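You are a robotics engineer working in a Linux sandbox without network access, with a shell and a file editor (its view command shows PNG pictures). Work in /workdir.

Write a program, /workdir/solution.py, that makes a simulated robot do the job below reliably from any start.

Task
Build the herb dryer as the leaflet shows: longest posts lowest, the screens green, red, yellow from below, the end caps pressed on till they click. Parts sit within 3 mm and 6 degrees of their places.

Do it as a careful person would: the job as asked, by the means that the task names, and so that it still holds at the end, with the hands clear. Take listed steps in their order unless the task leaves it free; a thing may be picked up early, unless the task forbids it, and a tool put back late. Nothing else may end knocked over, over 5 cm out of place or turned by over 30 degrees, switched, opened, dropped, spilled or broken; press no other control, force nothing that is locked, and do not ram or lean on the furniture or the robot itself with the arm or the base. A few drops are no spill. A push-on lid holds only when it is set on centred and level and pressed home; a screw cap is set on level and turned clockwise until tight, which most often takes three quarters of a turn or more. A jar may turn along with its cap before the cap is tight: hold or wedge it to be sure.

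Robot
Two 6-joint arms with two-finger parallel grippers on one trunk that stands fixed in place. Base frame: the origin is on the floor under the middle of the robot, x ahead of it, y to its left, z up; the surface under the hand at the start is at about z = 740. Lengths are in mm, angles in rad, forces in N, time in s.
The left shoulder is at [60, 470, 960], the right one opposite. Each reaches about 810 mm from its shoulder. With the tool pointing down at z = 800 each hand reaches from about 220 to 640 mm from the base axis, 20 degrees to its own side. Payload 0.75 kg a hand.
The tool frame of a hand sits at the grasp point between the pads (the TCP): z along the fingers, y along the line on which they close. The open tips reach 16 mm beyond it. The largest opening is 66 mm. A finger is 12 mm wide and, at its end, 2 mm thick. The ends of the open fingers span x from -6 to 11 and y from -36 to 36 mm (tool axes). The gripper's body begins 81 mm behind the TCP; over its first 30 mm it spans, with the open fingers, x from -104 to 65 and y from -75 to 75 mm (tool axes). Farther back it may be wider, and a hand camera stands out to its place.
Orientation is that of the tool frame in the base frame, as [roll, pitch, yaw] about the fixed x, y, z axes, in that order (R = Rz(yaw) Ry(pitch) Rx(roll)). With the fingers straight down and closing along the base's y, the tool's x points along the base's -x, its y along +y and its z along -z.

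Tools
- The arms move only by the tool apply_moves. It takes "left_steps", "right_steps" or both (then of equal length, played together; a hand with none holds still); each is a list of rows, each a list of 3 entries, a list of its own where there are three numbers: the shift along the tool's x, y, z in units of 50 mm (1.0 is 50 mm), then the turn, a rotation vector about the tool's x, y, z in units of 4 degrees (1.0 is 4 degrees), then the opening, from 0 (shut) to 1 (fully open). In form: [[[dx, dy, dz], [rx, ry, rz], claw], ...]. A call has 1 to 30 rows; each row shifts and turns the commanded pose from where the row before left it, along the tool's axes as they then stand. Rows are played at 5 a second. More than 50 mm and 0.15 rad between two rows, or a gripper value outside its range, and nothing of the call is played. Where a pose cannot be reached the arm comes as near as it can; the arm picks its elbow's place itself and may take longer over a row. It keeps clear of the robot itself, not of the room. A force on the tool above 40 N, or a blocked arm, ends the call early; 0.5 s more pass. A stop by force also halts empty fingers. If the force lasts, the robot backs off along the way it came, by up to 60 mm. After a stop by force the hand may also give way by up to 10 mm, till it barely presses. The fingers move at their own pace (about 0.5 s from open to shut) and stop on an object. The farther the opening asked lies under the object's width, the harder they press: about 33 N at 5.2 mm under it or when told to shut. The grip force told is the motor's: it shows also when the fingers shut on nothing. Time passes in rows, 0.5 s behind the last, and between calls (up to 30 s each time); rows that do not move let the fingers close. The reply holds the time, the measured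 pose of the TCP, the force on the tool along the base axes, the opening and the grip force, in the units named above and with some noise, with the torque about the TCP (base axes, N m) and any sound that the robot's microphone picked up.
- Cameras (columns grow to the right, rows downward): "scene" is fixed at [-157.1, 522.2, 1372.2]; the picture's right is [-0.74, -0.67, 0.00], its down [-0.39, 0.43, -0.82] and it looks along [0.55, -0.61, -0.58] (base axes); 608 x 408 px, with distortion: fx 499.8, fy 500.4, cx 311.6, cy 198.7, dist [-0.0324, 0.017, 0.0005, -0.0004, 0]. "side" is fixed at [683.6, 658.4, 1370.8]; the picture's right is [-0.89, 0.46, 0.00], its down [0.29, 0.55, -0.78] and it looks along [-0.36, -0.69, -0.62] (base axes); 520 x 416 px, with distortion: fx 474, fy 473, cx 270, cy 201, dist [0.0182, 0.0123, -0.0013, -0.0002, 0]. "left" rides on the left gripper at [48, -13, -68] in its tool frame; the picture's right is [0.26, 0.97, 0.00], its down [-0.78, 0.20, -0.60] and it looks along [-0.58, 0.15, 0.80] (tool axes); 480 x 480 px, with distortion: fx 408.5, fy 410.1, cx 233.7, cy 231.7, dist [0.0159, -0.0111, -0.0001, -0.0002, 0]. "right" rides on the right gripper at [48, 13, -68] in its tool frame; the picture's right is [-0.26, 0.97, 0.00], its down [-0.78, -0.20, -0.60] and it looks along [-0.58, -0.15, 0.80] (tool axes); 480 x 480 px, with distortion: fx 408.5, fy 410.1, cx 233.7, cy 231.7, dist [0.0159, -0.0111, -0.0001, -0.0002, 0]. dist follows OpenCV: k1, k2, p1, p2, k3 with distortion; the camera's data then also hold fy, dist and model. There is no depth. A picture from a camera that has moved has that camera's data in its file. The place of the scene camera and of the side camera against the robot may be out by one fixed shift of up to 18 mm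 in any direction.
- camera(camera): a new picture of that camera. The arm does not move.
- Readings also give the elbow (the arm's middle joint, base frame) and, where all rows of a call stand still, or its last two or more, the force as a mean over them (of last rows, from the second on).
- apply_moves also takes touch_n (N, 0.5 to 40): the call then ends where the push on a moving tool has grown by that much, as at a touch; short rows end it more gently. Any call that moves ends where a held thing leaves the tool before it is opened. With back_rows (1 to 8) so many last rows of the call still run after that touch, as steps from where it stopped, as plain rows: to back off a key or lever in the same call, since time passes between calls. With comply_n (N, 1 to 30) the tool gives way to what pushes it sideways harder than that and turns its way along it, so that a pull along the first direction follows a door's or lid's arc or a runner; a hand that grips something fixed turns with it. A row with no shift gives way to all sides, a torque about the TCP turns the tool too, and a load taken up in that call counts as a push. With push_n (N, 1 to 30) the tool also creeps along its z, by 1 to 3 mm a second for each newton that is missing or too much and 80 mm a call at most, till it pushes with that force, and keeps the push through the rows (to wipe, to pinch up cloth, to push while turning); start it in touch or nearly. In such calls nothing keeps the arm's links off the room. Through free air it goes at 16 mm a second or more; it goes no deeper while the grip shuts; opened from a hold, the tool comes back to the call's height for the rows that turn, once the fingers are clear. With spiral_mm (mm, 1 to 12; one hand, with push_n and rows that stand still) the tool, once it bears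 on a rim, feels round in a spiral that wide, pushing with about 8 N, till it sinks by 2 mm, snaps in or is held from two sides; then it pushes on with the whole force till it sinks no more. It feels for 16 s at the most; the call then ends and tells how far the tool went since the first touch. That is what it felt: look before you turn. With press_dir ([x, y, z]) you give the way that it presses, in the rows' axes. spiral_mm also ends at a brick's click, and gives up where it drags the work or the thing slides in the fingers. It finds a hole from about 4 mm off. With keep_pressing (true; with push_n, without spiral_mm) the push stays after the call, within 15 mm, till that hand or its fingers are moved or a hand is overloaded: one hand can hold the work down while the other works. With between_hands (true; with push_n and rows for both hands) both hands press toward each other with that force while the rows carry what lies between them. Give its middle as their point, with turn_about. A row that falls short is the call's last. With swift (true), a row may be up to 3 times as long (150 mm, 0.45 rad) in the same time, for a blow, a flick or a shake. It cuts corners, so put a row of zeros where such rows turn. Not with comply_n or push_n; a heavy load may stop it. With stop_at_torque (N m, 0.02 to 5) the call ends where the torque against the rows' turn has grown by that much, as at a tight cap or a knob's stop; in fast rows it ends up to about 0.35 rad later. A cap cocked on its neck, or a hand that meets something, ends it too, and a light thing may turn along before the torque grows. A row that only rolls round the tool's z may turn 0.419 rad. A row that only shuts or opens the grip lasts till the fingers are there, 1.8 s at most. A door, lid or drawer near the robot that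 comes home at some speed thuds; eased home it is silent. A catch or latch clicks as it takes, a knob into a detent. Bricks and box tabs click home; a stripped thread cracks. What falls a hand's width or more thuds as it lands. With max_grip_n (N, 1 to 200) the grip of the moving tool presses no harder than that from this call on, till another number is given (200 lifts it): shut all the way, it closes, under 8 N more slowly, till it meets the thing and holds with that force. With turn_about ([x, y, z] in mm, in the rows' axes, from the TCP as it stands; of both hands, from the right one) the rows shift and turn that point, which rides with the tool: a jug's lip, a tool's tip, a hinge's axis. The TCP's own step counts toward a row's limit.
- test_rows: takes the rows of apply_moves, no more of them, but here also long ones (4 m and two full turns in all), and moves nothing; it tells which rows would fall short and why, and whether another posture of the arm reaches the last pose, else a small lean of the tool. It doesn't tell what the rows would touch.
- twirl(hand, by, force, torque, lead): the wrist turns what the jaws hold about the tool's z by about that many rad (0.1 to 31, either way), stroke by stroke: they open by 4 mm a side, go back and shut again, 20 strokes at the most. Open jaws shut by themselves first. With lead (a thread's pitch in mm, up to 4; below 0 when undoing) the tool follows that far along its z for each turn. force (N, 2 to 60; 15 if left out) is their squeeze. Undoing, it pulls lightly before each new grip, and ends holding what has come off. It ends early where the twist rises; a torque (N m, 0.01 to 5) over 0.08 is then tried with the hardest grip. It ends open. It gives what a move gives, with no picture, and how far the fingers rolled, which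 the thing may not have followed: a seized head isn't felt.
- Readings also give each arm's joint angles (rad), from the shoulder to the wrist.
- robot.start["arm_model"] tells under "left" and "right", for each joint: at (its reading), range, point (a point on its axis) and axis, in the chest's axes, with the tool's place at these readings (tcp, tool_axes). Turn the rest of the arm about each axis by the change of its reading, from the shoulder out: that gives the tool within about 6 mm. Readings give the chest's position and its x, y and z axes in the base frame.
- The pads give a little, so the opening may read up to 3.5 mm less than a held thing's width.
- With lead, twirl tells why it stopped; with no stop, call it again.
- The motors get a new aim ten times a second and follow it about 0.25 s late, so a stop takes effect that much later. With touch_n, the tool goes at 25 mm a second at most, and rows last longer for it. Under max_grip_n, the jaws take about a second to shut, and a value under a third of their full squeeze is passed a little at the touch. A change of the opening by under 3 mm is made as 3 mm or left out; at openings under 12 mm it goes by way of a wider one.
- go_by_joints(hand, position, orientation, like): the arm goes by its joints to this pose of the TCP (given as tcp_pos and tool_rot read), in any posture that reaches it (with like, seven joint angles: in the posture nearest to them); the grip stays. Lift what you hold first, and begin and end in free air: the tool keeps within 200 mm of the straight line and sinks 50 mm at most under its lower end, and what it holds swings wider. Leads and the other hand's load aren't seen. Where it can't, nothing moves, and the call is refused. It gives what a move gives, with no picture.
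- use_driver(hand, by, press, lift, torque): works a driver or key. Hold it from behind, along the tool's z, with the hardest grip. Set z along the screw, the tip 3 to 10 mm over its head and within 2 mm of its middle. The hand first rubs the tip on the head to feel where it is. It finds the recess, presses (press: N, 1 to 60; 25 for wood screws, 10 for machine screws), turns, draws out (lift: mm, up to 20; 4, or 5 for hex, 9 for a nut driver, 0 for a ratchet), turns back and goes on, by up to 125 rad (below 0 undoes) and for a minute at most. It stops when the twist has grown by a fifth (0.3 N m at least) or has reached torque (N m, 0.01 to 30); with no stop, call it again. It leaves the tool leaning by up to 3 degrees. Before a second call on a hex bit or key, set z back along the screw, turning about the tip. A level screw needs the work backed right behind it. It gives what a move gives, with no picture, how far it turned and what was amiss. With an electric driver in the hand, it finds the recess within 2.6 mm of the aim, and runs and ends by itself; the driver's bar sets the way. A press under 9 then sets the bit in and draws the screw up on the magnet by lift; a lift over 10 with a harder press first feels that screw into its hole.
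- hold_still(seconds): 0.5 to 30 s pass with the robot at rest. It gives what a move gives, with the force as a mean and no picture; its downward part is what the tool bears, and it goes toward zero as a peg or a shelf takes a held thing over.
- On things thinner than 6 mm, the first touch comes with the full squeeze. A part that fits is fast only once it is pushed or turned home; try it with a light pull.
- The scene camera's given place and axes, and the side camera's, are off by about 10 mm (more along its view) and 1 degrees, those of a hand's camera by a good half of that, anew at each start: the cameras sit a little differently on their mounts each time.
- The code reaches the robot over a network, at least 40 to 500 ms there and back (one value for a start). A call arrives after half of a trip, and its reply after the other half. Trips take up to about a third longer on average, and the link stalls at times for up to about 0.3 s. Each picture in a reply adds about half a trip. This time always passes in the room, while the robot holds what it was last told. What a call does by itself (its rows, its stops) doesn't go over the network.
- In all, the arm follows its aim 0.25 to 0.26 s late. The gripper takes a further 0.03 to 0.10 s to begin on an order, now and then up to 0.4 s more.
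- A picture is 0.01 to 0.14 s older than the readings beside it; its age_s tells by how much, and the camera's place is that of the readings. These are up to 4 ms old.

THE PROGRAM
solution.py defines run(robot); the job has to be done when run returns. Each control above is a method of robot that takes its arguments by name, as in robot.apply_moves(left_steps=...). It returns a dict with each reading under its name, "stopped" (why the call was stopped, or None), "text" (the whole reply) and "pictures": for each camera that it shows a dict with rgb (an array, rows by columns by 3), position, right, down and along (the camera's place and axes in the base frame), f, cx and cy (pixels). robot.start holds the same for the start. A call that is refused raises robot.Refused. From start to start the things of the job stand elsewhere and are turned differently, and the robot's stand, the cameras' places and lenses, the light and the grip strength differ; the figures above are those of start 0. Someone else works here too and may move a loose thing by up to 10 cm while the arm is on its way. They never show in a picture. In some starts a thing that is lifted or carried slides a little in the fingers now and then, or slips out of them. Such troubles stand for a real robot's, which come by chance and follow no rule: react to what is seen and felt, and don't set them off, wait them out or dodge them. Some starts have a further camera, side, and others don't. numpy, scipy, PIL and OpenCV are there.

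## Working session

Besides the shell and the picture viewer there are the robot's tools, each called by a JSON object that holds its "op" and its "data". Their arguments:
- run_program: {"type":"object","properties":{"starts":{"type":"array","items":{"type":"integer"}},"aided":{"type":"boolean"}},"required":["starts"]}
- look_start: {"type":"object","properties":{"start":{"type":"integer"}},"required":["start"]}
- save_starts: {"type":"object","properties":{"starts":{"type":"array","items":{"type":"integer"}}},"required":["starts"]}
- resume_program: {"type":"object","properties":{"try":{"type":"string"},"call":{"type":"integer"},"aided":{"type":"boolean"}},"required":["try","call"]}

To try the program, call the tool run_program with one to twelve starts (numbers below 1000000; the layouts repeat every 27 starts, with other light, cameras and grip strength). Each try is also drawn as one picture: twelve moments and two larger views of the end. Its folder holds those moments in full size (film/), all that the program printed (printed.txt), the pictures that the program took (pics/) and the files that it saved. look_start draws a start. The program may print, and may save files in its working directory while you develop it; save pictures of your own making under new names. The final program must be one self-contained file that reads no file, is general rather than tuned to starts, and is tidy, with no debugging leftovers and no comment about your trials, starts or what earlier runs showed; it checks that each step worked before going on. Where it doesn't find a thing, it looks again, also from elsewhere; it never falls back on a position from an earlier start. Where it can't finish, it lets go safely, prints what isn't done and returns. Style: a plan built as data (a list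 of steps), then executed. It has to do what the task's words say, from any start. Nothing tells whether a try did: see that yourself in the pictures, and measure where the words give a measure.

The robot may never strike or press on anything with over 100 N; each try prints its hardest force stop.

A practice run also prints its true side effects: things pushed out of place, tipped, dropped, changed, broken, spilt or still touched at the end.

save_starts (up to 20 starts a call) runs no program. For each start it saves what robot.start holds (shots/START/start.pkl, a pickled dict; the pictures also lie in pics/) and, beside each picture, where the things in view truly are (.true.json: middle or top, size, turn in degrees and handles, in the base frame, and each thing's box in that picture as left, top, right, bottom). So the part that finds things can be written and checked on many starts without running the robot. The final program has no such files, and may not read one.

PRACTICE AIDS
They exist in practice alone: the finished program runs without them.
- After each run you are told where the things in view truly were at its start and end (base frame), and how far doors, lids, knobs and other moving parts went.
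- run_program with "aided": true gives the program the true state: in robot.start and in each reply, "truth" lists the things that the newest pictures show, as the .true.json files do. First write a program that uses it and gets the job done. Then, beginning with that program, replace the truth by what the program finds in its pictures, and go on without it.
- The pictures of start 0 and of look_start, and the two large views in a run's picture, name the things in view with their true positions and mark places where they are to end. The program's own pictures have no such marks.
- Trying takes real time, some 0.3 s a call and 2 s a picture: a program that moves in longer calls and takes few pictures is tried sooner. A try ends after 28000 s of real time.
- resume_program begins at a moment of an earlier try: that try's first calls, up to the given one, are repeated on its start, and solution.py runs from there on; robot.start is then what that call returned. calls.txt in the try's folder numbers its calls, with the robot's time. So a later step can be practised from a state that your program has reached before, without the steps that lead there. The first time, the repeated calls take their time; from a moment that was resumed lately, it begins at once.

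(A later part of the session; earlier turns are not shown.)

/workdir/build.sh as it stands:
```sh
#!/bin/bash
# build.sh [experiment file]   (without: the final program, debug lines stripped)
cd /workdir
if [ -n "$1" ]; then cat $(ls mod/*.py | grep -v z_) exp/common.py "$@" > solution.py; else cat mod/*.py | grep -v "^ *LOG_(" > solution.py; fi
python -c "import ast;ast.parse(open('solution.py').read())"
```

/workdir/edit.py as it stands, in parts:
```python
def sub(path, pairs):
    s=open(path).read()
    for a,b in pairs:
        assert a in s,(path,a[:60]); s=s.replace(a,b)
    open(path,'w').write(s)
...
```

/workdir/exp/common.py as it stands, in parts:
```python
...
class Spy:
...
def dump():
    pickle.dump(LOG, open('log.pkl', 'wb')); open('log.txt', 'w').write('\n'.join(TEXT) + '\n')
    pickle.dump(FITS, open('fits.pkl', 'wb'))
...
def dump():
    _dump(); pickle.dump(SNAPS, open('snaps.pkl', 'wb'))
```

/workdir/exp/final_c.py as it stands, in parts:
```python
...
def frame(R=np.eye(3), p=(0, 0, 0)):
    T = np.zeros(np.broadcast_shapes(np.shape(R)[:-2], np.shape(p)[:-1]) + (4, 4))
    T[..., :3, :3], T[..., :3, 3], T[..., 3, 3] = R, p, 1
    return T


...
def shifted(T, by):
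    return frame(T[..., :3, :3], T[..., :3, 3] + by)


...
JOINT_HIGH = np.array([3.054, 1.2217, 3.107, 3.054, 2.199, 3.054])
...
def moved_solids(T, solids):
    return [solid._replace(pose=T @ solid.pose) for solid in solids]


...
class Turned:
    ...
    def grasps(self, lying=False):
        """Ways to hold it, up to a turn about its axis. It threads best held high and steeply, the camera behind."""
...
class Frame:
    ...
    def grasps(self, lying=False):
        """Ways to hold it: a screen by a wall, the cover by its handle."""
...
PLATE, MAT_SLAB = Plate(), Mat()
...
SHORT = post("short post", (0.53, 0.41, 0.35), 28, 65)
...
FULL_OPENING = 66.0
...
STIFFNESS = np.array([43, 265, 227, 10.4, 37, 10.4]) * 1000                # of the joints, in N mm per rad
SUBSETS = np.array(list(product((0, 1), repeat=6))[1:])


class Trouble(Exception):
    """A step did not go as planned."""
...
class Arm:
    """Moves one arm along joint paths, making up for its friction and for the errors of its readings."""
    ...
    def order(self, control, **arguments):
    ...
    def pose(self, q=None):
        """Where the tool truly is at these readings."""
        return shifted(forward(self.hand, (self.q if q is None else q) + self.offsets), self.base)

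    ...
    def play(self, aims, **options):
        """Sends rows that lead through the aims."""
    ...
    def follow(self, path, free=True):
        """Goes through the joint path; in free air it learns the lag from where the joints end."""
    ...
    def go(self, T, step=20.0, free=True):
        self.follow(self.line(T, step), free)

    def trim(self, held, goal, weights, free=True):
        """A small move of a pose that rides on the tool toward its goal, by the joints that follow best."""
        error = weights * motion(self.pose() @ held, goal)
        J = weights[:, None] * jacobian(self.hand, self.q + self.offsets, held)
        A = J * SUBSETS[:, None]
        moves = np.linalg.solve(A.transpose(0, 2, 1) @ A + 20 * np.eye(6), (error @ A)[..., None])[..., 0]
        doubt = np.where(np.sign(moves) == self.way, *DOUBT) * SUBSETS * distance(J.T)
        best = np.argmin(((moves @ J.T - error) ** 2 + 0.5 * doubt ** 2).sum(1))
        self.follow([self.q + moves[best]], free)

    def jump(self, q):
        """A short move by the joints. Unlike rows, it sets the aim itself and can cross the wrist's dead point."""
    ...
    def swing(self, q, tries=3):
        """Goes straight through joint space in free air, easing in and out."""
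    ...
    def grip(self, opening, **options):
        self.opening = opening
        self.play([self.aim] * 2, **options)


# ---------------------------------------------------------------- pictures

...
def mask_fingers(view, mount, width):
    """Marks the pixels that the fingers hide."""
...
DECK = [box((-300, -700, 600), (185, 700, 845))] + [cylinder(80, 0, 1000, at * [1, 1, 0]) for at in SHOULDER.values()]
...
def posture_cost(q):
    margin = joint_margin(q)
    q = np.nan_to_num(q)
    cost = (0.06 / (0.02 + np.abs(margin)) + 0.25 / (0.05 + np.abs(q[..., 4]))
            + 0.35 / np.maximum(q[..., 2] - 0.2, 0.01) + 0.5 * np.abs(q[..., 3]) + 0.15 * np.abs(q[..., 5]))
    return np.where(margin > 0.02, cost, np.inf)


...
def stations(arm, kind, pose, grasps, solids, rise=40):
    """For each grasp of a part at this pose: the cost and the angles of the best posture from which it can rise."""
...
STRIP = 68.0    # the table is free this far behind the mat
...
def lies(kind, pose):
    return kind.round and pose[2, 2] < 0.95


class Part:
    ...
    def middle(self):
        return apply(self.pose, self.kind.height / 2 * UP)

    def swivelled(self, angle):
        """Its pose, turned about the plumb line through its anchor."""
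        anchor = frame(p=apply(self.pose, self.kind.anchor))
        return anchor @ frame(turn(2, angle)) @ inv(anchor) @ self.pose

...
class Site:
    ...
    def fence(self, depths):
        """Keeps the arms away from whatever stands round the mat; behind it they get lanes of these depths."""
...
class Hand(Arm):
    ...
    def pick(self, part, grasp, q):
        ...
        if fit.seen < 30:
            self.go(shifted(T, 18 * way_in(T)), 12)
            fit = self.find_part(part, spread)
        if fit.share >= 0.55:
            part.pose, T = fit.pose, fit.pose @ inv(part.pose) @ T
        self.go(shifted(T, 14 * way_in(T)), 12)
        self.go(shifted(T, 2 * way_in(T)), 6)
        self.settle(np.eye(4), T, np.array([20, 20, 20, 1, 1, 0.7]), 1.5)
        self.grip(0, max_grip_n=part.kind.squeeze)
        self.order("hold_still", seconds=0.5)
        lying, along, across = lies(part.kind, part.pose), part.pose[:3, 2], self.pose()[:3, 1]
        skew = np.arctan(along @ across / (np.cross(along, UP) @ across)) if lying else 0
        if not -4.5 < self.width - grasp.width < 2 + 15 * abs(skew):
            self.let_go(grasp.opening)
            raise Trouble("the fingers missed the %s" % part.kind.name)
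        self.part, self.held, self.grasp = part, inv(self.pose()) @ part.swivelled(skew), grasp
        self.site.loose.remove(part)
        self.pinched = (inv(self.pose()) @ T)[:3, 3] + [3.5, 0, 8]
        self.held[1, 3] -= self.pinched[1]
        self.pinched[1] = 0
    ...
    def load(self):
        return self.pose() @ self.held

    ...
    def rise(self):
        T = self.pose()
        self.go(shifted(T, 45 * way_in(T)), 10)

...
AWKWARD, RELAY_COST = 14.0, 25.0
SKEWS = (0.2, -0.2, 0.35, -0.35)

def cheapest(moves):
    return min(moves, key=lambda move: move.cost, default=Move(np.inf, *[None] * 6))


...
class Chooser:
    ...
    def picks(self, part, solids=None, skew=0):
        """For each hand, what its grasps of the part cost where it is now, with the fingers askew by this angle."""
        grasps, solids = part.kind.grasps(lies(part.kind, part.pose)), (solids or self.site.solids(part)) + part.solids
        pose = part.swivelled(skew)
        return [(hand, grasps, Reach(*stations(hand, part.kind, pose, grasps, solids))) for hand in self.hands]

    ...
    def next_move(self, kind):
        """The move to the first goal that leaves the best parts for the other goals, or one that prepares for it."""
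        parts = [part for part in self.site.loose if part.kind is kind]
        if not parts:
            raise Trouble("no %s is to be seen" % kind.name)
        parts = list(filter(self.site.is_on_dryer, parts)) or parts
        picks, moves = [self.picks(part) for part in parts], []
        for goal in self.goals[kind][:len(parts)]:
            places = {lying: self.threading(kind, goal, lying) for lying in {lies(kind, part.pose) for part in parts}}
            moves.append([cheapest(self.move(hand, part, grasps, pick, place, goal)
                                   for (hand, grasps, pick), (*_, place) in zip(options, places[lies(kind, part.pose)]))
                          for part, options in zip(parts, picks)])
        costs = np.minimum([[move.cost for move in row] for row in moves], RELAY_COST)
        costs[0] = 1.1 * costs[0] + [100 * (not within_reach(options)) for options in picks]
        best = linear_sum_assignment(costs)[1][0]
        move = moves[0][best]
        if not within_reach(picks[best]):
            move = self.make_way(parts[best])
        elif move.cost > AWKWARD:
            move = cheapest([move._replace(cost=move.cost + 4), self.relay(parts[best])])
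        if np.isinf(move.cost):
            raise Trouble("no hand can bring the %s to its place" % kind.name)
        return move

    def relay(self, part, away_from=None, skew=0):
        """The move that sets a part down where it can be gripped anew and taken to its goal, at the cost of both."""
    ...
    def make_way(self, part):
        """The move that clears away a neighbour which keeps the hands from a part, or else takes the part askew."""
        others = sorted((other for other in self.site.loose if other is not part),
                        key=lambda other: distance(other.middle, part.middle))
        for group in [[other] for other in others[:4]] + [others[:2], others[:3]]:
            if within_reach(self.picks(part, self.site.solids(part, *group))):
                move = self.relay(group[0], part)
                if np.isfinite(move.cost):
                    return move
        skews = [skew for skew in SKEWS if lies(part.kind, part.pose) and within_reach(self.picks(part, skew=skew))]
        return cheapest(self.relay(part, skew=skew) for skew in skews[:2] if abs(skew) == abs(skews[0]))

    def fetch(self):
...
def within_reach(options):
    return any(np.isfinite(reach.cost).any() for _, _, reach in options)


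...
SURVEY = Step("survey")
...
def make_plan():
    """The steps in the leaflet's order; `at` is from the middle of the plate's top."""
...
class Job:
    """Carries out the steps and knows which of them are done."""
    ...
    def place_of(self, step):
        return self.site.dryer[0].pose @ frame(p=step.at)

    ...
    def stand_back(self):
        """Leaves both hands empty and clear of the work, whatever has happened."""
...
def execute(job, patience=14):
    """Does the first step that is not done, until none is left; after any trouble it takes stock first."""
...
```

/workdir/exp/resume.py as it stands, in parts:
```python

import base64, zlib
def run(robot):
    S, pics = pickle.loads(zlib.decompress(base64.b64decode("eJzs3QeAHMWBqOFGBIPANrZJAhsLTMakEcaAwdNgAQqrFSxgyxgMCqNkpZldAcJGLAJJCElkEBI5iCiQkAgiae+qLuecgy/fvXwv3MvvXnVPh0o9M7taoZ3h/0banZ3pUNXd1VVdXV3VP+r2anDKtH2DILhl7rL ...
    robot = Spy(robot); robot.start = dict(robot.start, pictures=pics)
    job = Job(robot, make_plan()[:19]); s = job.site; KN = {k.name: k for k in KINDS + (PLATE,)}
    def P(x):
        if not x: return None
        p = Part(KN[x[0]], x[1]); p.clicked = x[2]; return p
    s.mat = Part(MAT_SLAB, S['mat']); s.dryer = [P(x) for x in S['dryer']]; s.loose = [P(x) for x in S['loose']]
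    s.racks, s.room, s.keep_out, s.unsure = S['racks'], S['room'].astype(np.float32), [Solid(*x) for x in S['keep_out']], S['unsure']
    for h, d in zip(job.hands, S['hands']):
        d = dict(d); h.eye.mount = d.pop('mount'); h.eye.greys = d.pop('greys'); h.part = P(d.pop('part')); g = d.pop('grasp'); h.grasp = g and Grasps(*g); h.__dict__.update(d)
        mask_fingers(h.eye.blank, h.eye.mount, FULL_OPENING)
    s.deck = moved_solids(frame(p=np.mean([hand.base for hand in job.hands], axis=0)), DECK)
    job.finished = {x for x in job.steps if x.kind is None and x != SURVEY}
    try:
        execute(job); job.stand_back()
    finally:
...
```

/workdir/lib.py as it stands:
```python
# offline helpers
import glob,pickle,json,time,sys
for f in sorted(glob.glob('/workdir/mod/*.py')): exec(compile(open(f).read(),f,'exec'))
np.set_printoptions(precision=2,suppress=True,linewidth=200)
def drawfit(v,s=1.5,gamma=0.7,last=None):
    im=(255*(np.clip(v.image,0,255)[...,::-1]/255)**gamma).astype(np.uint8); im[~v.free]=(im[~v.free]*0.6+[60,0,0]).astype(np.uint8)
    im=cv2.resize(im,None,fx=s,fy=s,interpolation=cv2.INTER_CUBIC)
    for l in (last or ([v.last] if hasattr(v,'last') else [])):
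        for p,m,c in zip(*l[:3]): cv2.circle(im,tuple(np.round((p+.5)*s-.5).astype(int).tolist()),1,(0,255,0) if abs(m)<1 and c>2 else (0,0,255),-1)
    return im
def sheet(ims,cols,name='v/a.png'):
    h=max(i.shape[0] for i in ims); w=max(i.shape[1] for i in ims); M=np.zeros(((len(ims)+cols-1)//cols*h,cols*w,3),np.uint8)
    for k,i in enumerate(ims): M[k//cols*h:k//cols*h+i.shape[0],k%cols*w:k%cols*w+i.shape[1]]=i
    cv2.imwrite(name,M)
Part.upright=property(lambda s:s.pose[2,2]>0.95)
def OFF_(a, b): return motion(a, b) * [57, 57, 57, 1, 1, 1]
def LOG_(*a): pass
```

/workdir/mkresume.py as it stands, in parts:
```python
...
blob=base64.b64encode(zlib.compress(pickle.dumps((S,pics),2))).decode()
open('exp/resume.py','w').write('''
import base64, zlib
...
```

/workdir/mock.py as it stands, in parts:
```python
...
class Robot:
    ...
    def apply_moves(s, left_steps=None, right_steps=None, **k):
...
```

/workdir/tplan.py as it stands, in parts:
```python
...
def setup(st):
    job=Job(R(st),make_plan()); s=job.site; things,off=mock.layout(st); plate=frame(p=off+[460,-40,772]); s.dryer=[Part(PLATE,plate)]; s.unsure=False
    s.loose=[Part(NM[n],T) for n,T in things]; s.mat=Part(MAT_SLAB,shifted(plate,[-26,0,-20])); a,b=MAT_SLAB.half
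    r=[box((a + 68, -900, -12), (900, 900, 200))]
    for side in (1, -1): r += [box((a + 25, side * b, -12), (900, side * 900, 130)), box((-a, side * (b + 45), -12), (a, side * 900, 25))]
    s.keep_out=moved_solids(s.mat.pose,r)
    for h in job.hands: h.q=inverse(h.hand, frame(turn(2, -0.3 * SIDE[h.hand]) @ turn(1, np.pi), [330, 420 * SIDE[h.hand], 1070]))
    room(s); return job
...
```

{"op": "resume_program", "data": {"try": "031_start128", "call": 656, "aided": true}}

```text
start 128: the program crashed; ended at 1174 s after 1 calls; force stops 1, the hardest at 40 N; side effects: none; picture: runs/035_start128/film.png
truly, at the start (base frame, mm): long post middle [540.0, -12.0, 794.0], turned -90.0 degrees; long post middle [460.0, -320.0, 794.0], turned -90.0 degrees; long post middle [380.0, 40.0, 794.0], turned -90.0 degrees; long post middle [460.0, -268.0, 794.0], turned -90.0 degrees; green drying screen middle [360.0, 165.0, 769.0], turned -90.0 degrees; medium post middle [582.0, -315.0, 787.0], turned 173.0 degrees; medium post middle [370.0, -52.0, 787.0], turned 90.0 degrees; medium post middle [534.0, -256.0, 787.0], turned -82.0 degrees; medium post middle [493.0, -16.0, 787.0], turned -112.0 degrees; red drying screen middle [510.0, -445.0, 769.0], turned -90.0 degrees; short post middle [638.0, -269.0, 755.0], turned -93.0 degrees; short post middle [643.0, 46.0, 750.0], turned 92.0 degrees; short post middle [318.0, -273.0, 784.0], turned -139.0 degrees; short post middle [438.0, -22.0, 784.0], turned 74.0 degrees; yellow drying screen middle [510.0, 165.0, 769.0], turned -90.0 degrees; muslin cover middle [360.0, -445.0, 773.0], turned -90.0 degrees
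truly, at the end (base frame, mm): long post middle [506.0, -70.0, 814.0], turned -63.0 degrees; long post middle [414.0, -210.0, 814.0], turned -78.0 degrees; long post middle [414.0, -70.0, 814.0], turned -106.0 degrees; long post middle [506.0, -210.0, 814.0], turned -126.0 degrees; green drying screen middle [461.0, -140.0, 837.0], turned -90.0 degrees; medium post middle [506.0, -70.0, 881.0], turned -156.0 degrees; medium post middle [506.0, -210.0, 881.0], turned 129.0 degrees; medium post middle [414.0, -210.0, 881.0], turned 3.0 degrees; medium post middle [414.0, -70.0, 881.0], turned -89.0 degrees; red drying screen middle [460.0, -141.0, 897.0], turned -90.0 degrees; short post middle [414.0, -70.0, 938.0], turned -127.0 degrees; short post middle [643.0, 46.0, 750.0], turned 92.0 degrees; short post middle [506.0, -211.0, 938.0], turned -166.0 degrees; short post middle [506.0, -71.0, 938.0], turned 118.0 degrees; yellow drying screen middle [360.0, 165.0, 769.0], turned -90.0 degrees; muslin cover middle [360.0, -445.0, 773.0], turned -90.0 degrees
Traceback (most recent call last):
  File "solution.py", line 2222, in run
    h.jump(h.q + [0, -0.15, 0, 0, 0, 0]); h.follow([np.array([-0.35, 1.0, 0.45, 0.136, 0.5, 2.23])], False)
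    ~~~~~~^^^^^^^^^^^^^^^^^^^^^^^^^^^^^^
  File "solution.py", line 601, in jump
    self.order("go_by_joints", hand=self.hand, position=T[:3, 3].tolist(),
    ~~~~~~~~~~^^^^^^^^^^^^^^^^^^^^^^^^^^^^^^^^^^^^^^^^^^^^^^^^^^^^^^^^^^^^
  File "solution.py", line 500, in order
    raise Trouble("the %s arm was stopped: %s" % (self.hand, reply["stopped"]))
<run_path>.Trouble: the left arm was stopped: stopped (left hand): the force on the tool passed its limit at 40 N (the readings are from after the stop); the commanded pose is now the measured one
```

```bash
cd /workdir && cat > exp/p3.py <<'E'
def run(robot):
    robot = Spy(robot)
    h, o = Arm(robot, 'left'), Arm(robot, 'right'); h.other, o.other = o, h; h.opening = 31
    np.set_printoptions(precision=3)
    h.go(shifted(h.pose(), [-20, 30, 90]), 10, False)
    h.swing(np.array([-0.35, 0.8, 0.9, 0.0, 0.4, 2.23])); h.jump(np.array([-0.35, 0.9, 0.9, 0.0, -0.4, 2.23]))
    for a in (1.0, 1.1, 1.14, 1.16, 1.17, 1.18, 1.19, 1.2, 1.21, 1.22, 1.18, 1.15, 1.12):
        aim = np.array([-0.35, a, 0.8, 0, -0.4, 2.23])
        try: h.play([aim]); note = ''
        except Trouble as e: note = str(e)
        print(a, h.q, h.force, h.pose()[:3, 3], note)
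        if note: h.jump(h.q - [0, 0.1, 0, 0, 0, 0])
E
./build.sh exp/p3.py
```

```text
(no output)
```

{"op": "resume_program", "data": {"try": "031_start128", "call": 656, "aided": true}}

```text
start 128: the program ran to its end; ended at 1190 s after 17 calls; force stops 0; side effects: none; picture: runs/036_start128/film.png
truly, at the start (base frame, mm): long post middle [540.0, -12.0, 794.0], turned -90.0 degrees; long post middle [460.0, -320.0, 794.0], turned -90.0 degrees; long post middle [380.0, 40.0, 794.0], turned -90.0 degrees; long post middle [460.0, -268.0, 794.0], turned -90.0 degrees; green drying screen middle [360.0, 165.0, 769.0], turned -90.0 degrees; medium post middle [582.0, -315.0, 787.0], turned 173.0 degrees; medium post middle [370.0, -52.0, 787.0], turned 90.0 degrees; medium post middle [534.0, -256.0, 787.0], turned -82.0 degrees; medium post middle [493.0, -16.0, 787.0], turned -112.0 degrees; red drying screen middle [510.0, -445.0, 769.0], turned -90.0 degrees; short post middle [638.0, -269.0, 755.0], turned -93.0 degrees; short post middle [643.0, 46.0, 750.0], turned 92.0 degrees; short post middle [318.0, -273.0, 784.0], turned -139.0 degrees; short post middle [438.0, -22.0, 784.0], turned 74.0 degrees; yellow drying screen middle [510.0, 165.0, 769.0], turned -90.0 degrees; muslin cover middle [360.0, -445.0, 773.0], turned -90.0 degrees
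truly, at the end (base frame, mm): long post middle [506.0, -70.0, 814.0], turned -63.0 degrees; long post middle [414.0, -210.0, 814.0], turned -78.0 degrees; long post middle [414.0, -70.0, 814.0], turned -106.0 degrees; long post middle [506.0, -210.0, 814.0], turned -126.0 degrees; green drying screen middle [461.0, -140.0, 837.0], turned -90.0 degrees; medium post middle [506.0, -70.0, 881.0], turned -156.0 degrees; medium post middle [506.0, -210.0, 881.0], turned 129.0 degrees; medium post middle [414.0, -210.0, 881.0], turned 3.0 degrees; medium post middle [414.0, -70.0, 881.0], turned -89.0 degrees; red drying screen middle [460.0, -141.0, 897.0], turned -90.0 degrees; short post middle [414.0, -70.0, 938.0], turned -127.0 degrees; short post middle [643.0, 46.0, 750.0], turned 92.0 degrees; short post middle [506.0, -211.0, 938.0], turned -166.0 degrees; short post middle [506.0, -71.0, 938.0], turned 118.0 degrees; yellow drying screen middle [360.0, 165.0, 769.0], turned -90.0 degrees; muslin cover middle [360.0, -445.0, 773.0], turned -90.0 degrees
1.0 [-0.352  1.007  0.823 -0.002 -0.407  2.236] [-12.9   4.1   0.8] [ 785.601  203.699 1022.6  ] 
1.1 [-0.35   1.11   0.818  0.007 -0.406  2.225] [-12.5   3.9   2.5] [788.401 203.199 944.499] 
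1.14 [-0.351  1.152  0.812 -0.002 -0.4    2.233] [-11.8   4.2   2.9] [787.998 203.799 914.   ] 
1.16 [-0.35   1.177  0.803  0.004 -0.397  2.229] [-13.    4.5   2.7] [787.699 203.699 898.8  ] 
1.17 [-0.35   1.185  0.799  0.01  -0.397  2.223] [-6.3  1.7  4. ] [787.499 203.3   894.   ] 
1.18 [-0.35   1.194  0.798  0.003 -0.396  2.228] [-5.4  1.8  3.1] [787.197 204.001 887.1  ] 
1.19 [-0.35   1.204  0.799  0.01  -0.397  2.223] [-8.9  3.4  2.6] [786.299 204.2   879.2  ] 
1.2 [-0.35   1.209  0.799 -0.011 -0.396  2.242] [ 3.1 -1.4  1.8] [786.497 205.9   875.4  ] 
1.21 [-0.35   1.214  0.8   -0.013 -0.398  2.245] [-8.4  3.7  4.2] [785.998 206.1   871.5  ] 
1.22 [-0.35   1.215  0.805  0.009 -0.399  2.226] [-0.4 -0.1  2.8] [784.697 204.601 868.8  ] 
1.18 [-0.35   1.213  0.801 -0.01  -0.387  2.24 ] [-8.4  3.6  1.7] [785.796 206.    869.501] 
1.15 [-0.35   1.212  0.801 -0.006 -0.391  2.236] [ 4.3 -1.2 -4.2] [785.799 205.699 871.2  ] 
1.12 [-0.35   1.182  0.8   -0.009 -0.39   2.24 ] [ 6.4 -2.  -4.6] [788.2 205.  894.9]
```

```bash
cd /workdir && cp exp/final_c.py solution.py && cp -r mod old_mod_ctx10 && cat > t72.py <<'E'
import glob,re,numpy as np
np.set_printoptions(precision=1,suppress=True,linewidth=200)
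rows=[]
for f in sorted(glob.glob('runs/0[12]*/log.txt')):
    if int(f.split('/')[1][:3])<18: continue
    cur=None
    for l in open(f):
        if ' == ' in l and 'press' not in l: cur=l
        m=re.search(r' at \[(.*)\]',l)
        if m and cur:
            v=np.array(m.group(1).split(),float); br=re.findall(r'\[([^\]]*)\]',cur)
            up=np.array(br[1].split(),float); q=np.array(br[-2].split(),float); qp=np.array(br[-1].split(),float)
            rows.append((f.split('/')[1],cur.split()[3],up[2]<0.9,v,q,qp,np.array(br[0].split(),float)))
print(len(rows))
V=np.array([r[3] for r in rows]); n=np.linalg.norm(V,axis=1)
print(np.percentile(n,[50,90,99,100]))
for r,k in zip(rows,n):
    if k>2.6: print(r[0],r[1],r[2],r[3],r[4],r[6])
print('shoulder>=1.15')
for r,k in zip(rows,n):
    if r[4][1]>=1.15 or r[5][1]>=1.15: print(r[0],r[1],r[2],r[3],r[4],r[5],r[6])
E
python t72.py
```

```text
767
[1.2 1.8 3.1 8.3]
018_start47 medium False [-3.2 -0.  -0.9] [ 0.3  0.7  1.5 -0.1  0.6  0. ] [ 594.  -301.   787.5]
019_start60 long False [2.4 0.8 1.9] [-0.5  1.   0.9 -0.   0.7  0.1] [648.7 140.3 793.6]
019_start60 end False [ 0.2 -1.2  2.8] [-1.   1.   1.  -0.   0.8  0.1] [423.  -45.7 761. ]
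020_start12 short False [ 2.4  1.  -0.1] [-0.9  0.8  1.4 -0.3  1.2  2.4] [306.1  89.6 772.5]
020_start12 end False [1.  0.1 2.5] [-1.   0.8  1.3 -0.   0.7  0.1] [380.  -13.4 761. ]
020_start6 short False [ 6.2  1.4 -5.4] [-0.4  1.2  0.6  0.2  0.8  2.8] [723.7 239.8 771.8]
020_start7 end False [-1.7  2.8 -0.9] [ 1.1  0.8  1.4 -0.1  0.8  0.4] [329.6 -10.9 761.6]
020_start70 end False [-1.7 -1.6 -2.3] [ 1.   1.1  0.8 -0.1  1.4 -0.7] [383.7 -23.1 761.2]
020_start80 short False [ 2.5 -0.8  2.4] [-0.6  1.   0.9 -0.   0.7  0. ] [599.1  91.3 785.2]
021_start62 long False [-2.1  0.9 -1.8] [-0.7  1.1  0.7 -0.1  1.   0.4] [531.2  39.4 794.3]
021_start62 long False [0.9 0.2 2.5] [0.5 0.6 1.7 0.1 0.8 0. ] [ 448.  -216.   793.2]
024_start58 green False [ 1.1 -1.9 -1.5] [-0.3  0.4  2.2 -1.1  0.7 -0.9] [417.5 271.1 769.6]
024_start66 short False [2.7 1.1 1.1] [-0.5  1.   1.1  0.4  0.7 -0.7] [655.7 208.8 784.4]
024_start74 long False [3.8 1.1 2.1] [ 1.   0.9  1.1 -0.   0.8 -0.2] [376.5  36.6 794.5]
024_start74 short True [ 1.3 -2.4 -1.4] [-0.8  0.8  1.5 -0.8  0.8 -1.4] [334.3  22.7 761.5]
025_start65 short False [ 1.5 -0.9  2.4] [ 1.1  0.7  1.5  0.   0.4 -0. ] [284.1  70.8 782.5]
shoulder>=1.15
018_start38 short True [ 1.4 -0.7 -0.7] [-0.6  1.2  0.7  0.4  0.8  2.3] [-0.6  0.7  1.6 -0.7  1.  -1.1] [644.8 105.8 749.1]
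018_start47 short True [-1.4 -0.2 -1.4] [-0.7  1.2  0.7  0.3  0.7 -0.8] [-1.1  1.1  0.9 -0.7  0.8  1.2] [640.5  64.2 749.3]
019_start60 medium False [-1.  -0.5 -0.8] [0.3 1.2 0.7 0.2 0.7 2.8] [0.6 0.9 1.  0.3 0.7 2.6] [ 739.6 -202.3  775.6]
019_start60 short False [-0.9  0.   1.1] [-0.4  1.2  0.7  0.1  0.8  2.9] [-0.7  0.9  0.7  0.2  1.1  2.8] [725.7 245.5 771.9]
019_start60 short False [-1.4 -0.5 -0.1] [ 0.5  1.2  0.6  0.1  0.6 -0.2] [ 0.6  0.8  0.9  0.1  0.8 -0.1] [ 705.4 -137.5  785.4]
019_start76 medium True [-1.  -0.7 -0.7] [-0.7  1.2  0.8  0.5  0.6 -1. ] [-1.3  0.7  1.7  1.   0.9 -2.2] [646.7  72.6 751. ]
019_start77 short False [0.8 0.2 0.3] [ 0.6  1.2  0.7  0.3  0.3 -0.2] [ 1.   0.6  2.  -0.1 -0.4  0.1] [666.8 -35.  772.8]
019_start77 medium False [-1.2  0.8 -0.6] [-0.7  1.2  0.7 -0.2  0.4  0.2] [-0.8  1.   0.8 -0.1  0.5  0.1] [641.2   7.3 787.3]
019_start78 medium True [-0.5  0.6  0.5] [-0.7  1.2  0.7  0.3  0.7  2.3] [-1.1  1.2  0.6 -0.4  1.  -2.2] [642.2  85.6 750.3]
020_start56 long False [-0.7 -0.7 -0.4] [ 0.7  1.2  0.6  0.1  0.8 -0.1] [0.7 0.8 1.2 0.  0.6 0. ] [589.3  -7.5 794.3]
020_start56 green False [-1.2 -0.3 -0.8] [-0.4  0.5  2.2  1.6 -0.8 -0.6] [-0.8  1.2  0.6 -0.8  0.9  1.1] [408.9 169.8 769.9]
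020_start6 medium False [-0.6 -0.5 -0.8] [0.4 1.2 0.7 0.2 0.6 2.9] [0.6 0.9 1.  0.3 0.7 2.6] [ 734.4 -207.9  776.1]
020_start6 short False [ 6.2  1.4 -5.4] [-0.4  1.2  0.6  0.2  0.8  2.8] [-0.7  0.9  0.7  0.2  1.1  2.8] [723.7 239.8 771.8]
020_start6 short False [-1.1  0.1  0.2] [ 0.5  1.2  0.7  0.1  0.6 -0.2] [ 0.6  0.8  0.9  0.1  0.8 -0.1] [ 700.8 -143.   785.2]
022_start57 medium True [ 0.5 -0.1 -0.4] [-0.6  1.2  0.7  0.4  0.8  2. ] [-1.2  1.1  0.8  0.3  1.7  0.4] [643.3 138.7 750.8]
022_start67 short True [ 0.2  0.6 -1.3] [-0.6  1.2  0.7  0.3  1.   2.3] [-1.2  1.1  0.7  0.3  1.5  0.9] [648.9 120.  750.8]
024_start74 short True [ 1.4 -0.3  0.5] [-0.7  1.2  0.7  0.3  0.7 -0.8] [-1.2  1.1  0.7  0.4  1.6 -2.3] [637.1  55.2 748.6]
024_start84 medium True [1.3 0.8 0.7] [-0.7  1.2  0.8  0.6  0.8 -1.3] [-1.2  1.   1.   0.   0.4 -0.3] [647.8 150.6 750.5]
026_start65 short True [-0.1 -0.1  0.3] [-0.6  1.2  0.8  0.5  0.5 -1. ] [-1.2  0.8  1.5  0.8  1.2 -2.3] [714.8 139.5 749.2]
```

```bash
cd /workdir && cat > t73.py <<'E'
from tplan import *
job=setup(20); s=job.site
plate,cal=pickle.load(open('keep/cal128.pkl','rb'))
post=[p for p in s.loose if p.kind is SHORT and lies(p.kind,p.pose) and p.middle[1]>0][0]
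JOINT_HIGH[1]=1.195
for use in (0,1):
 if use:
  for h,c in zip(job.hands,cal): h.offsets=c[0]; h.base=c[1]-(plate[:3,3]-[460,-140,772])
 for y in (70,46,20,0,-30):
  post.pose[1,3]=y; line=''
  for skew in (0,0.2,0.35,0.5,0.65,0.8,-0.35,-0.5,-0.65,-0.8):
    g=SHORT.grasps(True); g=g._replace(opening=g.opening+20*abs(skew)); best=(np.inf,)
    for h in job.hands:
        cost,q=stations(h,SHORT,post.swivelled(skew),g,s.mat.solids+s.keep_out+post.solids)
        b=np.argmin(cost+g.cost)
        if (cost+g.cost)[b]<best[0]: T=h.pose(q[b]); best=((cost+g.cost)[b],h.hand[0],g.cost[b],np.degrees(np.arcsin(T[2,1])),q[b][1],q[b][2])
    if np.isfinite(best[0]): line+=' | %.2f: %.1f %s g%.1f roll%.0f q%.2f/%.2f'%(skew,*best)
  print(y,line)
E
OMP_NUM_THREADS=1 python t73.py
```

```text
70  | 0.00: 13.5 l g5.1 roll20 q1.16/0.73 | -0.35: 7.9 l g2.0 roll5 q1.14/0.81 | -0.50: 8.6 l g1.5 roll5 q1.16/0.72 | -0.65: 10.9 l g4.0 roll10 q1.11/0.88 | -0.80: 12.1 l g5.1 roll10 q1.12/0.90
46  | -0.35: 9.5 l g2.1 roll-5 q1.16/0.78 | -0.50: 9.4 l g2.6 roll-5 q1.17/0.77 | -0.65: 11.4 l g4.0 roll10 q1.12/0.88
20  | -0.50: 11.9 l g4.6 roll-10 q1.17/0.82
0 
-30  | 0.35: 12.3 r g5.1 roll10 q1.17/0.82 | 0.50: 11.7 r g4.6 roll10 q1.14/0.88 | 0.65: 13.9 r g5.6 roll-10 q1.17/0.78
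70  | 0.00: 10.7 l g2.6 roll-10 q1.16/0.74 | -0.35: 7.5 l g1.5 roll5 q1.15/0.75 | -0.50: 8.4 l g2.0 roll5 q1.17/0.70 | -0.65: 10.9 l g4.0 roll10 q1.09/0.91 | -0.80: 12.1 l g5.1 roll10 q1.10/0.92
46  | -0.35: 8.7 l g2.0 roll-5 q1.16/0.77 | -0.50: 9.1 l g2.6 roll-5 q1.15/0.81 | -0.65: 11.4 l g4.0 roll10 q1.10/0.92 | -0.80: 12.5 l g5.1 roll10 q1.16/0.80
20  | -0.50: 11.2 l g4.0 roll10 q1.17/0.78 | -0.65: 13.4 l g5.1 roll-10 q1.17/0.79
0 
-30  | 0.50: 11.8 r g4.6 roll10 q1.16/0.85
```

```bash
cd /workdir && grep -h " width " runs/0[12]*/log.txt | awk '$5>0.12||$5<-0.12' | head -20; cat > solution.py <<'E'
import numpy as np
from scipy.spatial.transform import Rotation
def run(robot):
    def show(tag, r):
        print(tag, r['left_tcp_pos'], r['left_contact_force'], r['left_joint angles'], r['stopped'], 'SHORT' * ('reach' in r['text']))
    r = robot.start; show('start', r)
    R = Rotation.from_euler('xyz', r['left_tool_rot']).as_matrix()
    def move(d, n=1):
        return robot.apply_moves(left_steps=[[(R.T @ np.array(d, float) / 50 / n).tolist(), [0, 0, 0], 31 / 66]] * n)
    show('+70', move([0, 0, 70], 10))
    show('+40', move([0, 0, -30], 4))
    for k in range(9):
        show('+%d' % (35 - 5 * k), move([0, 0, -5]))
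E
```

```text
  45   68.1 width 19.10
  68   95.1 width 18.40
  95  127.4 width 19.00
 127  161.9 width 18.40
  47   79.4 width 18.90
  70  112.0 width 18.40
 100  154.3 width 19.30
 133  197.2 width 18.60
 169  244.4 width 10.90
 195  284.6 width 18.40
 224  329.4 width 18.90
 249  363.8 width 18.60
 276  403.4 width 19.10
 300  438.2 width 10.90
  46   88.0 width 19.00
  84  147.4 width 18.20
 115  193.6 width 19.00
 144  238.6 width 18.50
 170  280.1 width 10.90
  45   73.4 width 18.80
```

{"op": "resume_program", "data": {"try": "031_start128", "call": 656, "aided": true}}

```text
start 128: the program ran to its end; ended at 1184 s after 11 calls; force stops 0; side effects: none; picture: runs/037_start128/film.png
truly, at the start (base frame, mm): long post middle [540.0, -12.0, 794.0], turned -90.0 degrees; long post middle [460.0, -320.0, 794.0], turned -90.0 degrees; long post middle [380.0, 40.0, 794.0], turned -90.0 degrees; long post middle [460.0, -268.0, 794.0], turned -90.0 degrees; green drying screen middle [360.0, 165.0, 769.0], turned -90.0 degrees; medium post middle [582.0, -315.0, 787.0], turned 173.0 degrees; medium post middle [370.0, -52.0, 787.0], turned 90.0 degrees; medium post middle [534.0, -256.0, 787.0], turned -82.0 degrees; medium post middle [493.0, -16.0, 787.0], turned -112.0 degrees; red drying screen middle [510.0, -445.0, 769.0], turned -90.0 degrees; short post middle [638.0, -269.0, 755.0], turned -93.0 degrees; short post middle [643.0, 46.0, 750.0], turned 92.0 degrees; short post middle [318.0, -273.0, 784.0], turned -139.0 degrees; short post middle [438.0, -22.0, 784.0], turned 74.0 degrees; yellow drying screen middle [510.0, 165.0, 769.0], turned -90.0 degrees; muslin cover middle [360.0, -445.0, 773.0], turned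 -90.0 degrees
truly, at the end (base frame, mm): long post middle [506.0, -70.0, 814.0], turned -63.0 degrees; long post middle [414.0, -210.0, 814.0], turned -78.0 degrees; long post middle [414.0, -70.0, 814.0], turned -106.0 degrees; long post middle [506.0, -210.0, 814.0], turned -126.0 degrees; green drying screen middle [461.0, -140.0, 837.0], turned -90.0 degrees; medium post middle [506.0, -70.0, 881.0], turned -156.0 degrees; medium post middle [506.0, -210.0, 881.0], turned 129.0 degrees; medium post middle [414.0, -210.0, 881.0], turned 3.0 degrees; medium post middle [414.0, -70.0, 881.0], turned -89.0 degrees; red drying screen middle [460.0, -141.0, 897.0], turned -90.0 degrees; short post middle [414.0, -70.0, 938.0], turned -127.0 degrees; short post middle [643.0, 41.0, 750.0], turned 91.0 degrees; short post middle [506.0, -211.0, 938.0], turned -166.0 degrees; short post middle [506.0, -71.0, 938.0], turned 118.0 degrees; yellow drying screen middle [360.0, 165.0, 769.0], turned -90.0 degrees; muslin cover middle [360.0, -445.0, 773.0], turned -90.0 degrees
start [625.4, 48.8, 777.5] [-14.8, 12.0, 6.0] [0.665, 1.194, 0.0, 0.628, -0.136, 0.719, -2.232] None 
+70 [616.0, 56.2, 791.1] [-2.2, 0.5, -3.3] [0.665, 1.166, 0.0, 0.609, -0.119, 0.846, -2.26] None 
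+40 [618.7, 53.4, 784.4] [7.1, -6.1, -0.2] [0.665, 1.169, 0.0, 0.634, -0.122, 0.784, -2.255] None 
+35 [618.9, 53.2, 782.3] [6.3, -5.8, -0.7] [0.665, 1.171, 0.0, 0.641, -0.124, 0.771, -2.253] None 
+30 [619.6, 52.4, 782.8] [1.2, -0.7, 1.7] [0.665, 1.171, 0.0, 0.641, -0.126, 0.764, -2.251] None 
+25 [620.8, 51.5, 783.5] [-3.1, 2.0, 1.4] [0.665, 1.171, 0.0, 0.642, -0.126, 0.754, -2.251] None 
+20 [619.8, 52.3, 776.0] [-9.8, 8.2, 2.5] [0.665, 1.182, 0.0, 0.641, -0.126, 0.752, -2.25] None 
+15 [619.5, 52.2, 771.5] [-9.4, 6.9, 2.2] [0.665, 1.19, 0.0, 0.641, -0.127, 0.744, -2.25] None 
+10 [621.0, 51.4, 772.5] [-14.2, 10.7, 3.7] [0.665, 1.192, 0.0, 0.635, -0.127, 0.74, -2.25] None 
+5 [622.3, 50.3, 773.8] [-11.3, 9.0, 4.0] [0.665, 1.194, 0.0, 0.634, -0.127, 0.731, -2.25] None 
+0 [623.5, 49.6, 774.5] [-15.3, 12.9, 6.0] [0.665, 1.194, 0.0, 0.634, -0.129, 0.724, -2.246] None 
+-5 [625.3, 48.2, 776.1] [-8.2, 6.0, 5.7] [0.665, 1.194, 0.0, 0.63, -0.131, 0.712, -2.243] None
```

```bash
cd /workdir && cp exp/final_c.py solution.py && cat edit.py && python - <<'E'
from edit import sub
sub('mod/c_arm.py',[
('''SUBSETS = np.array(list(product((0, 1), repeat=6))[1:])
''','''SUBSETS = np.array(list(product((0, 1), repeat=6))[1:])
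SHOULDER_END = 1.19     # this near the end of its range, the shoulder may stall
'''),
('''        best = np.argmin(((moves @ J.T - error) ** 2 + 0.5 * doubt ** 2).sum(1))
        self.follow([self.q + moves[best]], free)
''','''        costs = ((moves @ J.T - error) ** 2 + 0.5 * doubt ** 2).sum(1)
        costs[moves[:, 1] > max(SHOULDER_END - self.q[1], 0)] = np.inf
        self.follow([self.q + moves[costs.argmin()]], free)
''')])
sub('mod/e_plan.py',[
('''            + 0.35 / np.maximum(q[..., 2] - 0.2, 0.01) + 0.5 * np.abs(q[..., 3]) + 0.15 * np.abs(q[..., 5]))
''','''            + 0.35 / np.maximum(q[..., 2] - 0.2, 0.01) + 0.5 * np.abs(q[..., 3]) + 0.15 * np.abs(q[..., 5])
            + 150 * np.maximum(q[..., 1] - SHOULDER_END + 0.02, 0))
''')])
sub('mod/g_hand.py',[
('''        self.grip(0, max_grip_n=part.kind.squeeze)
        self.order("hold_still", seconds=0.5)
        lying, along, across = lies(part.kind, part.pose), part.pose[:3, 2], self.pose()[:3, 1]
''','''        lying = lies(part.kind, part.pose)
        if lying and self.pose()[2, 3] > T[2, 3] + 4:
            self.rise()
            raise Trouble("the fingers do not get down to the %s" % part.kind.name)
        self.grip(0, max_grip_n=part.kind.squeeze)
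        self.order("hold_still", seconds=0.5)
        along, across = part.pose[:3, 2], self.pose()[:3, 1]
''')])
sub('mod/h_choose.py',[
('SKEWS = (0.2, -0.2, 0.35, -0.35)','SKEWS = (0.2, -0.2, 0.35, -0.35, 0.5, -0.5, 0.65, -0.65)'),
('''        pose = part.swivelled(skew)
''','''        if skew:
            grasps = grasps._replace(opening=grasps.opening + 20 * abs(skew), cost=grasps.cost + 2 + 6 * abs(skew))
        pose = part.swivelled(skew)
'''),
('''            move = cheapest([move._replace(cost=move.cost + 4), self.relay(parts[best])])
''','''            move = cheapest([move._replace(cost=move.cost + 4), self.relay(parts[best]), self.askew(parts[best])])
'''),
('''        skews = [skew for skew in SKEWS if lies(part.kind, part.pose) and within_reach(self.picks(part, skew=skew))]
        return cheapest(self.relay(part, skew=skew) for skew in skews[:2] if abs(skew) == abs(skews[0]))
''','''        return self.askew(part)

    def askew(self, part):
        """The relay of a lying part with the fingers askew to it, where that grips it better than a straight grasp."""
        if not lies(part.kind, part.pose):
            return cheapest([])
        skew = min((0, *SKEWS), key=lambda skew: min((reach.cost + grasps.cost).min()
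                                                     for _, grasps, reach in self.picks(part, skew=skew)))
        return self.relay(part, skew=skew) if skew else cheapest([])
''')])
E
grep -h " width " runs/0[12]*/log.txt | awk 'NF==5 && ($5>0.12||$5<-0.12)' | head -20
cat > t74.py <<'E'
import subprocess,sys
E
(OMP_NUM_THREADS=1 python tplan.py 0 1 2 3 4 5 6 7 8 9 10 11 12 13 > v/plan_a.txt 2>&1 &) ; OMP_NUM_THREADS=1 timeout 570 python tplan.py 20 14 15 16 17 18 19 21 22 23 24 25 26 > v/plan_b.txt 2>&1; cat v/plan_a.txt v/plan_b.txt
```

```text
def sub(path, pairs):
    s=open(path).read()
    for a,b in pairs:
        assert a in s,(path,a[:60]); s=s.replace(a,b)
    open(path,'w').write(s)
def cut(path,a,b,new):
    s=open(path).read(); i=s.index(a); j=s.index(b,i) if b else len(s)
    open(path,'w').write(s[:i]+new+s[j:])
 556  910.6 width 18.90 -0.20
 563 1016.7 width 18.90 -0.19
  84 1332.9 width 19.20 -0.21
0 [460. -40.] 164s Ll20/6 Lr10/6 Ll10/6 Lr10/6 Gl25/10 Ml20/7 Mr30/8 Ml10/7 Mr10/6 Rr5/9 Sl20/7 Sr20/7 Sl10/7 Sr10/7 Yl30/10 Mr45/8 El30/9 pl30 Er20/8 pr18 El10/8 pl18 Er10/8 pr6
1 [510. -40.] 134s Ll30/7 Lr20/6 Ll20/6 Lr10/6 Gl35/10 Ml30/7 Mr20/7 Ml30/7 Mr10/6 Rr15/10 Sl30/7 Sr20/7 Sl20/8 Sr10/6 Yl45/10 Mr45/8 El40/11 pl42 Er20/9 pr30 El20/9 pl24 Er10/8 pr12
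2 [ 510. -140.] 150s Lr40/8 Lr10/6 Lr20/6 Lr10/6 Gl50/13 Mr30/7 Mr20/6 Mr20/6 Mr10/6 Rr0/9 Sr30/7 Sr10/7 Sl30/8 Sr10/6 [Yl0/19>[-100.  305.] 19.4] Yr45/11 Mr10/7 Er30/10 pr36 Er20/9 pr12 Er20/9 pr18 Er10/8 pr6
20 [ 460. -140.] 190s Lr30/7 Lr10/6 Lr20/6 Lr10/6 Gr35/10 Mr20/6 Mr10/6 Ml30/7 Mr20/7 Rr0/9 Sl40/9 Sr10/7 [Sr110/25>[  16. -200.] 25.3] Sr40/11 [Sl130/34>[-127.   82.] 34.0] Sr40/11 Yl50/11 Mr5/7 Er20/10 pr24 Er20/9 pr6 Er10/8 pr6 Er10/8 pr6
14 [460.  10.] 190s Ll20/6 Lr20/6 Ll10/6 Lr10/6 Gl5/10 Ml30/7 Mr20/6 Ml10/6 [Ml115/27>[-170.   99.] 27.2] Ml40/12 Rr20/10 Sl20/7 Sr30/7 Sl10/7 [Sr110/26>[-162.  121.] 25.6] Sl50/11 Yl20/10 Mr50/8 El20/9 pl24 Er20/9 pr24 El10/8 pl6 Er10/8 pr12
15 [460. -40.] 166s Ll20/6 Lr20/6 Ll10/6 Lr10/6 Gl25/10 Ml20/7 Mr10/6 Mr20/7 [Ml120/25>[-115.  125.] 25.3] Ml50/11 Rr5/9 Sl30/7 Sr30/8 Sl10/7 Sr20/8 Yl30/10 Mr45/8 El30/9 pl30 Er20/8 pr18 El10/8 pl18 Er10/8 pr6
```

```bash
cd /workdir && pkill -f tplan.py; cat v/plan_a.txt | tail -n +4; cat > mk128.py <<'E'
# debug program that takes up 031_start128 at call 656:  mk128.py BODYFILE
import sys,pickle,base64,zlib,subprocess,numpy as np
st=pickle.load(open('shots/128/start.pkl','rb')); cal=pickle.load(open('keep/cal128.pkl','rb'))
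cal=(cal[0],[(a,b,c,[np.median(g,axis=0)]) for a,b,c,g in cal[1]])
pics={h:dict(p,rgb=np.zeros_like(p['rgb'])) for h,p in st['pictures'].items() if h in('left','right')}
blob=base64.b64encode(zlib.compress(pickle.dumps((cal,pics),2))).decode()
open('exp/resume.py','w').write('''
import base64, zlib
def setup(robot, nsteps=99):
    (plate, cal), pics = pickle.loads(zlib.decompress(base64.b64decode("%s")))
    robot = Spy(robot); robot.start = dict(robot.start, pictures=pics)
    job = Job(robot, make_plan()[:nsteps]); s = job.site; s.dryer = [Part(PLATE, plate)]
    for h, (h.offsets, h.base, h.eye.mount, h.eye.greys) in zip(job.hands, cal) if False else []: pass
    for h, c in zip(job.hands, cal):
        h.offsets, h.base, h.eye.mount, h.eye.greys = c; mask_fingers(h.eye.blank, h.eye.mount, FULL_OPENING); h.opening = h.width
    s.dryer += [Part(x.kind, job.place_of(x)) for x in job.steps if x.action == 'fit'][:13]
    s.deck = moved_solids(frame(p=np.mean([hand.base for hand in job.hands], axis=0)), DECK)
    job.finished = {x for x in job.steps if x.kind is None and x != SURVEY and x.action != 'inspect'}
    L = job.hands[0]; R = L.pose()[:3, :3]
    L.order('apply_moves', left_steps=[[(R.T @ [0, 0, 0.2]).tolist(), [0, 0, 0], 31 / 66]] * 16); L.aim = L.q
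    s.mat = Part(MAT_SLAB, shifted(plate, [-26, 0, -20])); s.fence([STRIP])
    return job
'''.replace("    for h, (h.offsets, h.base, h.eye.mount, h.eye.greys) in zip(job.hands, cal) if False else []: pass\n","")%blob+open(sys.argv[1]).read())
subprocess.run(['./build.sh','exp/resume.py'])
E
cat > exp/b1.py <<'E'
def run(robot):
    job = setup(robot, 18)
    try:
        execute(job); job.stand_back()
    finally:
        print('done', sum(map(job.done, job.steps)), 'of', len(job.steps)); dump()
E
python mk128.py exp/b1.py
```

```text
(no output)
```

{"op": "resume_program", "data": {"try": "031_start128", "call": 656, "aided": true}}

```text
start 128: the program ran to its end; ended at 1407 s after 122 calls; force stops 0; side effects: none; picture: runs/038_start128/film.png
truly, at the start (base frame, mm): long post middle [540.0, -12.0, 794.0], turned -90.0 degrees; long post middle [460.0, -320.0, 794.0], turned -90.0 degrees; long post middle [380.0, 40.0, 794.0], turned -90.0 degrees; long post middle [460.0, -268.0, 794.0], turned -90.0 degrees; green drying screen middle [360.0, 165.0, 769.0], turned -90.0 degrees; medium post middle [582.0, -315.0, 787.0], turned 173.0 degrees; medium post middle [370.0, -52.0, 787.0], turned 90.0 degrees; medium post middle [534.0, -256.0, 787.0], turned -82.0 degrees; medium post middle [493.0, -16.0, 787.0], turned -112.0 degrees; red drying screen middle [510.0, -445.0, 769.0], turned -90.0 degrees; short post middle [638.0, -269.0, 755.0], turned -93.0 degrees; short post middle [643.0, 46.0, 750.0], turned 92.0 degrees; short post middle [318.0, -273.0, 784.0], turned -139.0 degrees; short post middle [438.0, -22.0, 784.0], turned 74.0 degrees; yellow drying screen middle [510.0, 165.0, 769.0], turned -90.0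 degrees; muslin cover middle [360.0, -445.0, 773.0], turned -90.0 degrees
truly, at the end (base frame, mm): long post middle [506.0, -70.0, 814.0], turned -63.0 degrees; long post middle [414.0, -210.0, 814.0], turned -78.0 degrees; long post middle [414.0, -70.0, 814.0], turned -106.0 degrees; long post middle [506.0, -210.0, 814.0], turned -126.0 degrees; green drying screen middle [461.0, -140.0, 837.0], turned -90.0 degrees; medium post middle [506.0, -70.0, 881.0], turned -156.0 degrees; medium post middle [506.0, -210.0, 881.0], turned 130.0 degrees; medium post middle [414.0, -210.0, 881.0], turned 3.0 degrees; medium post middle [414.0, -70.0, 881.0], turned -89.0 degrees; red drying screen middle [460.0, -141.0, 897.0], turned -90.0 degrees; short post middle [414.0, -70.0, 938.0], turned -127.0 degrees; short post middle [414.0, -210.0, 938.0], turned 114.0 degrees; short post middle [506.0, -211.0, 938.0], turned -166.0 degrees; short post middle [506.0, -71.0, 938.0], turned 117.0 degrees; yellow drying screen middle [360.0, 165.0, 769.0], turned -90.0 degrees; muslin cover middle [360.0, -445.0, 773.0], turned -90.0 degrees
survey: the left arm is not where it was sent
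done 18 of 18
```

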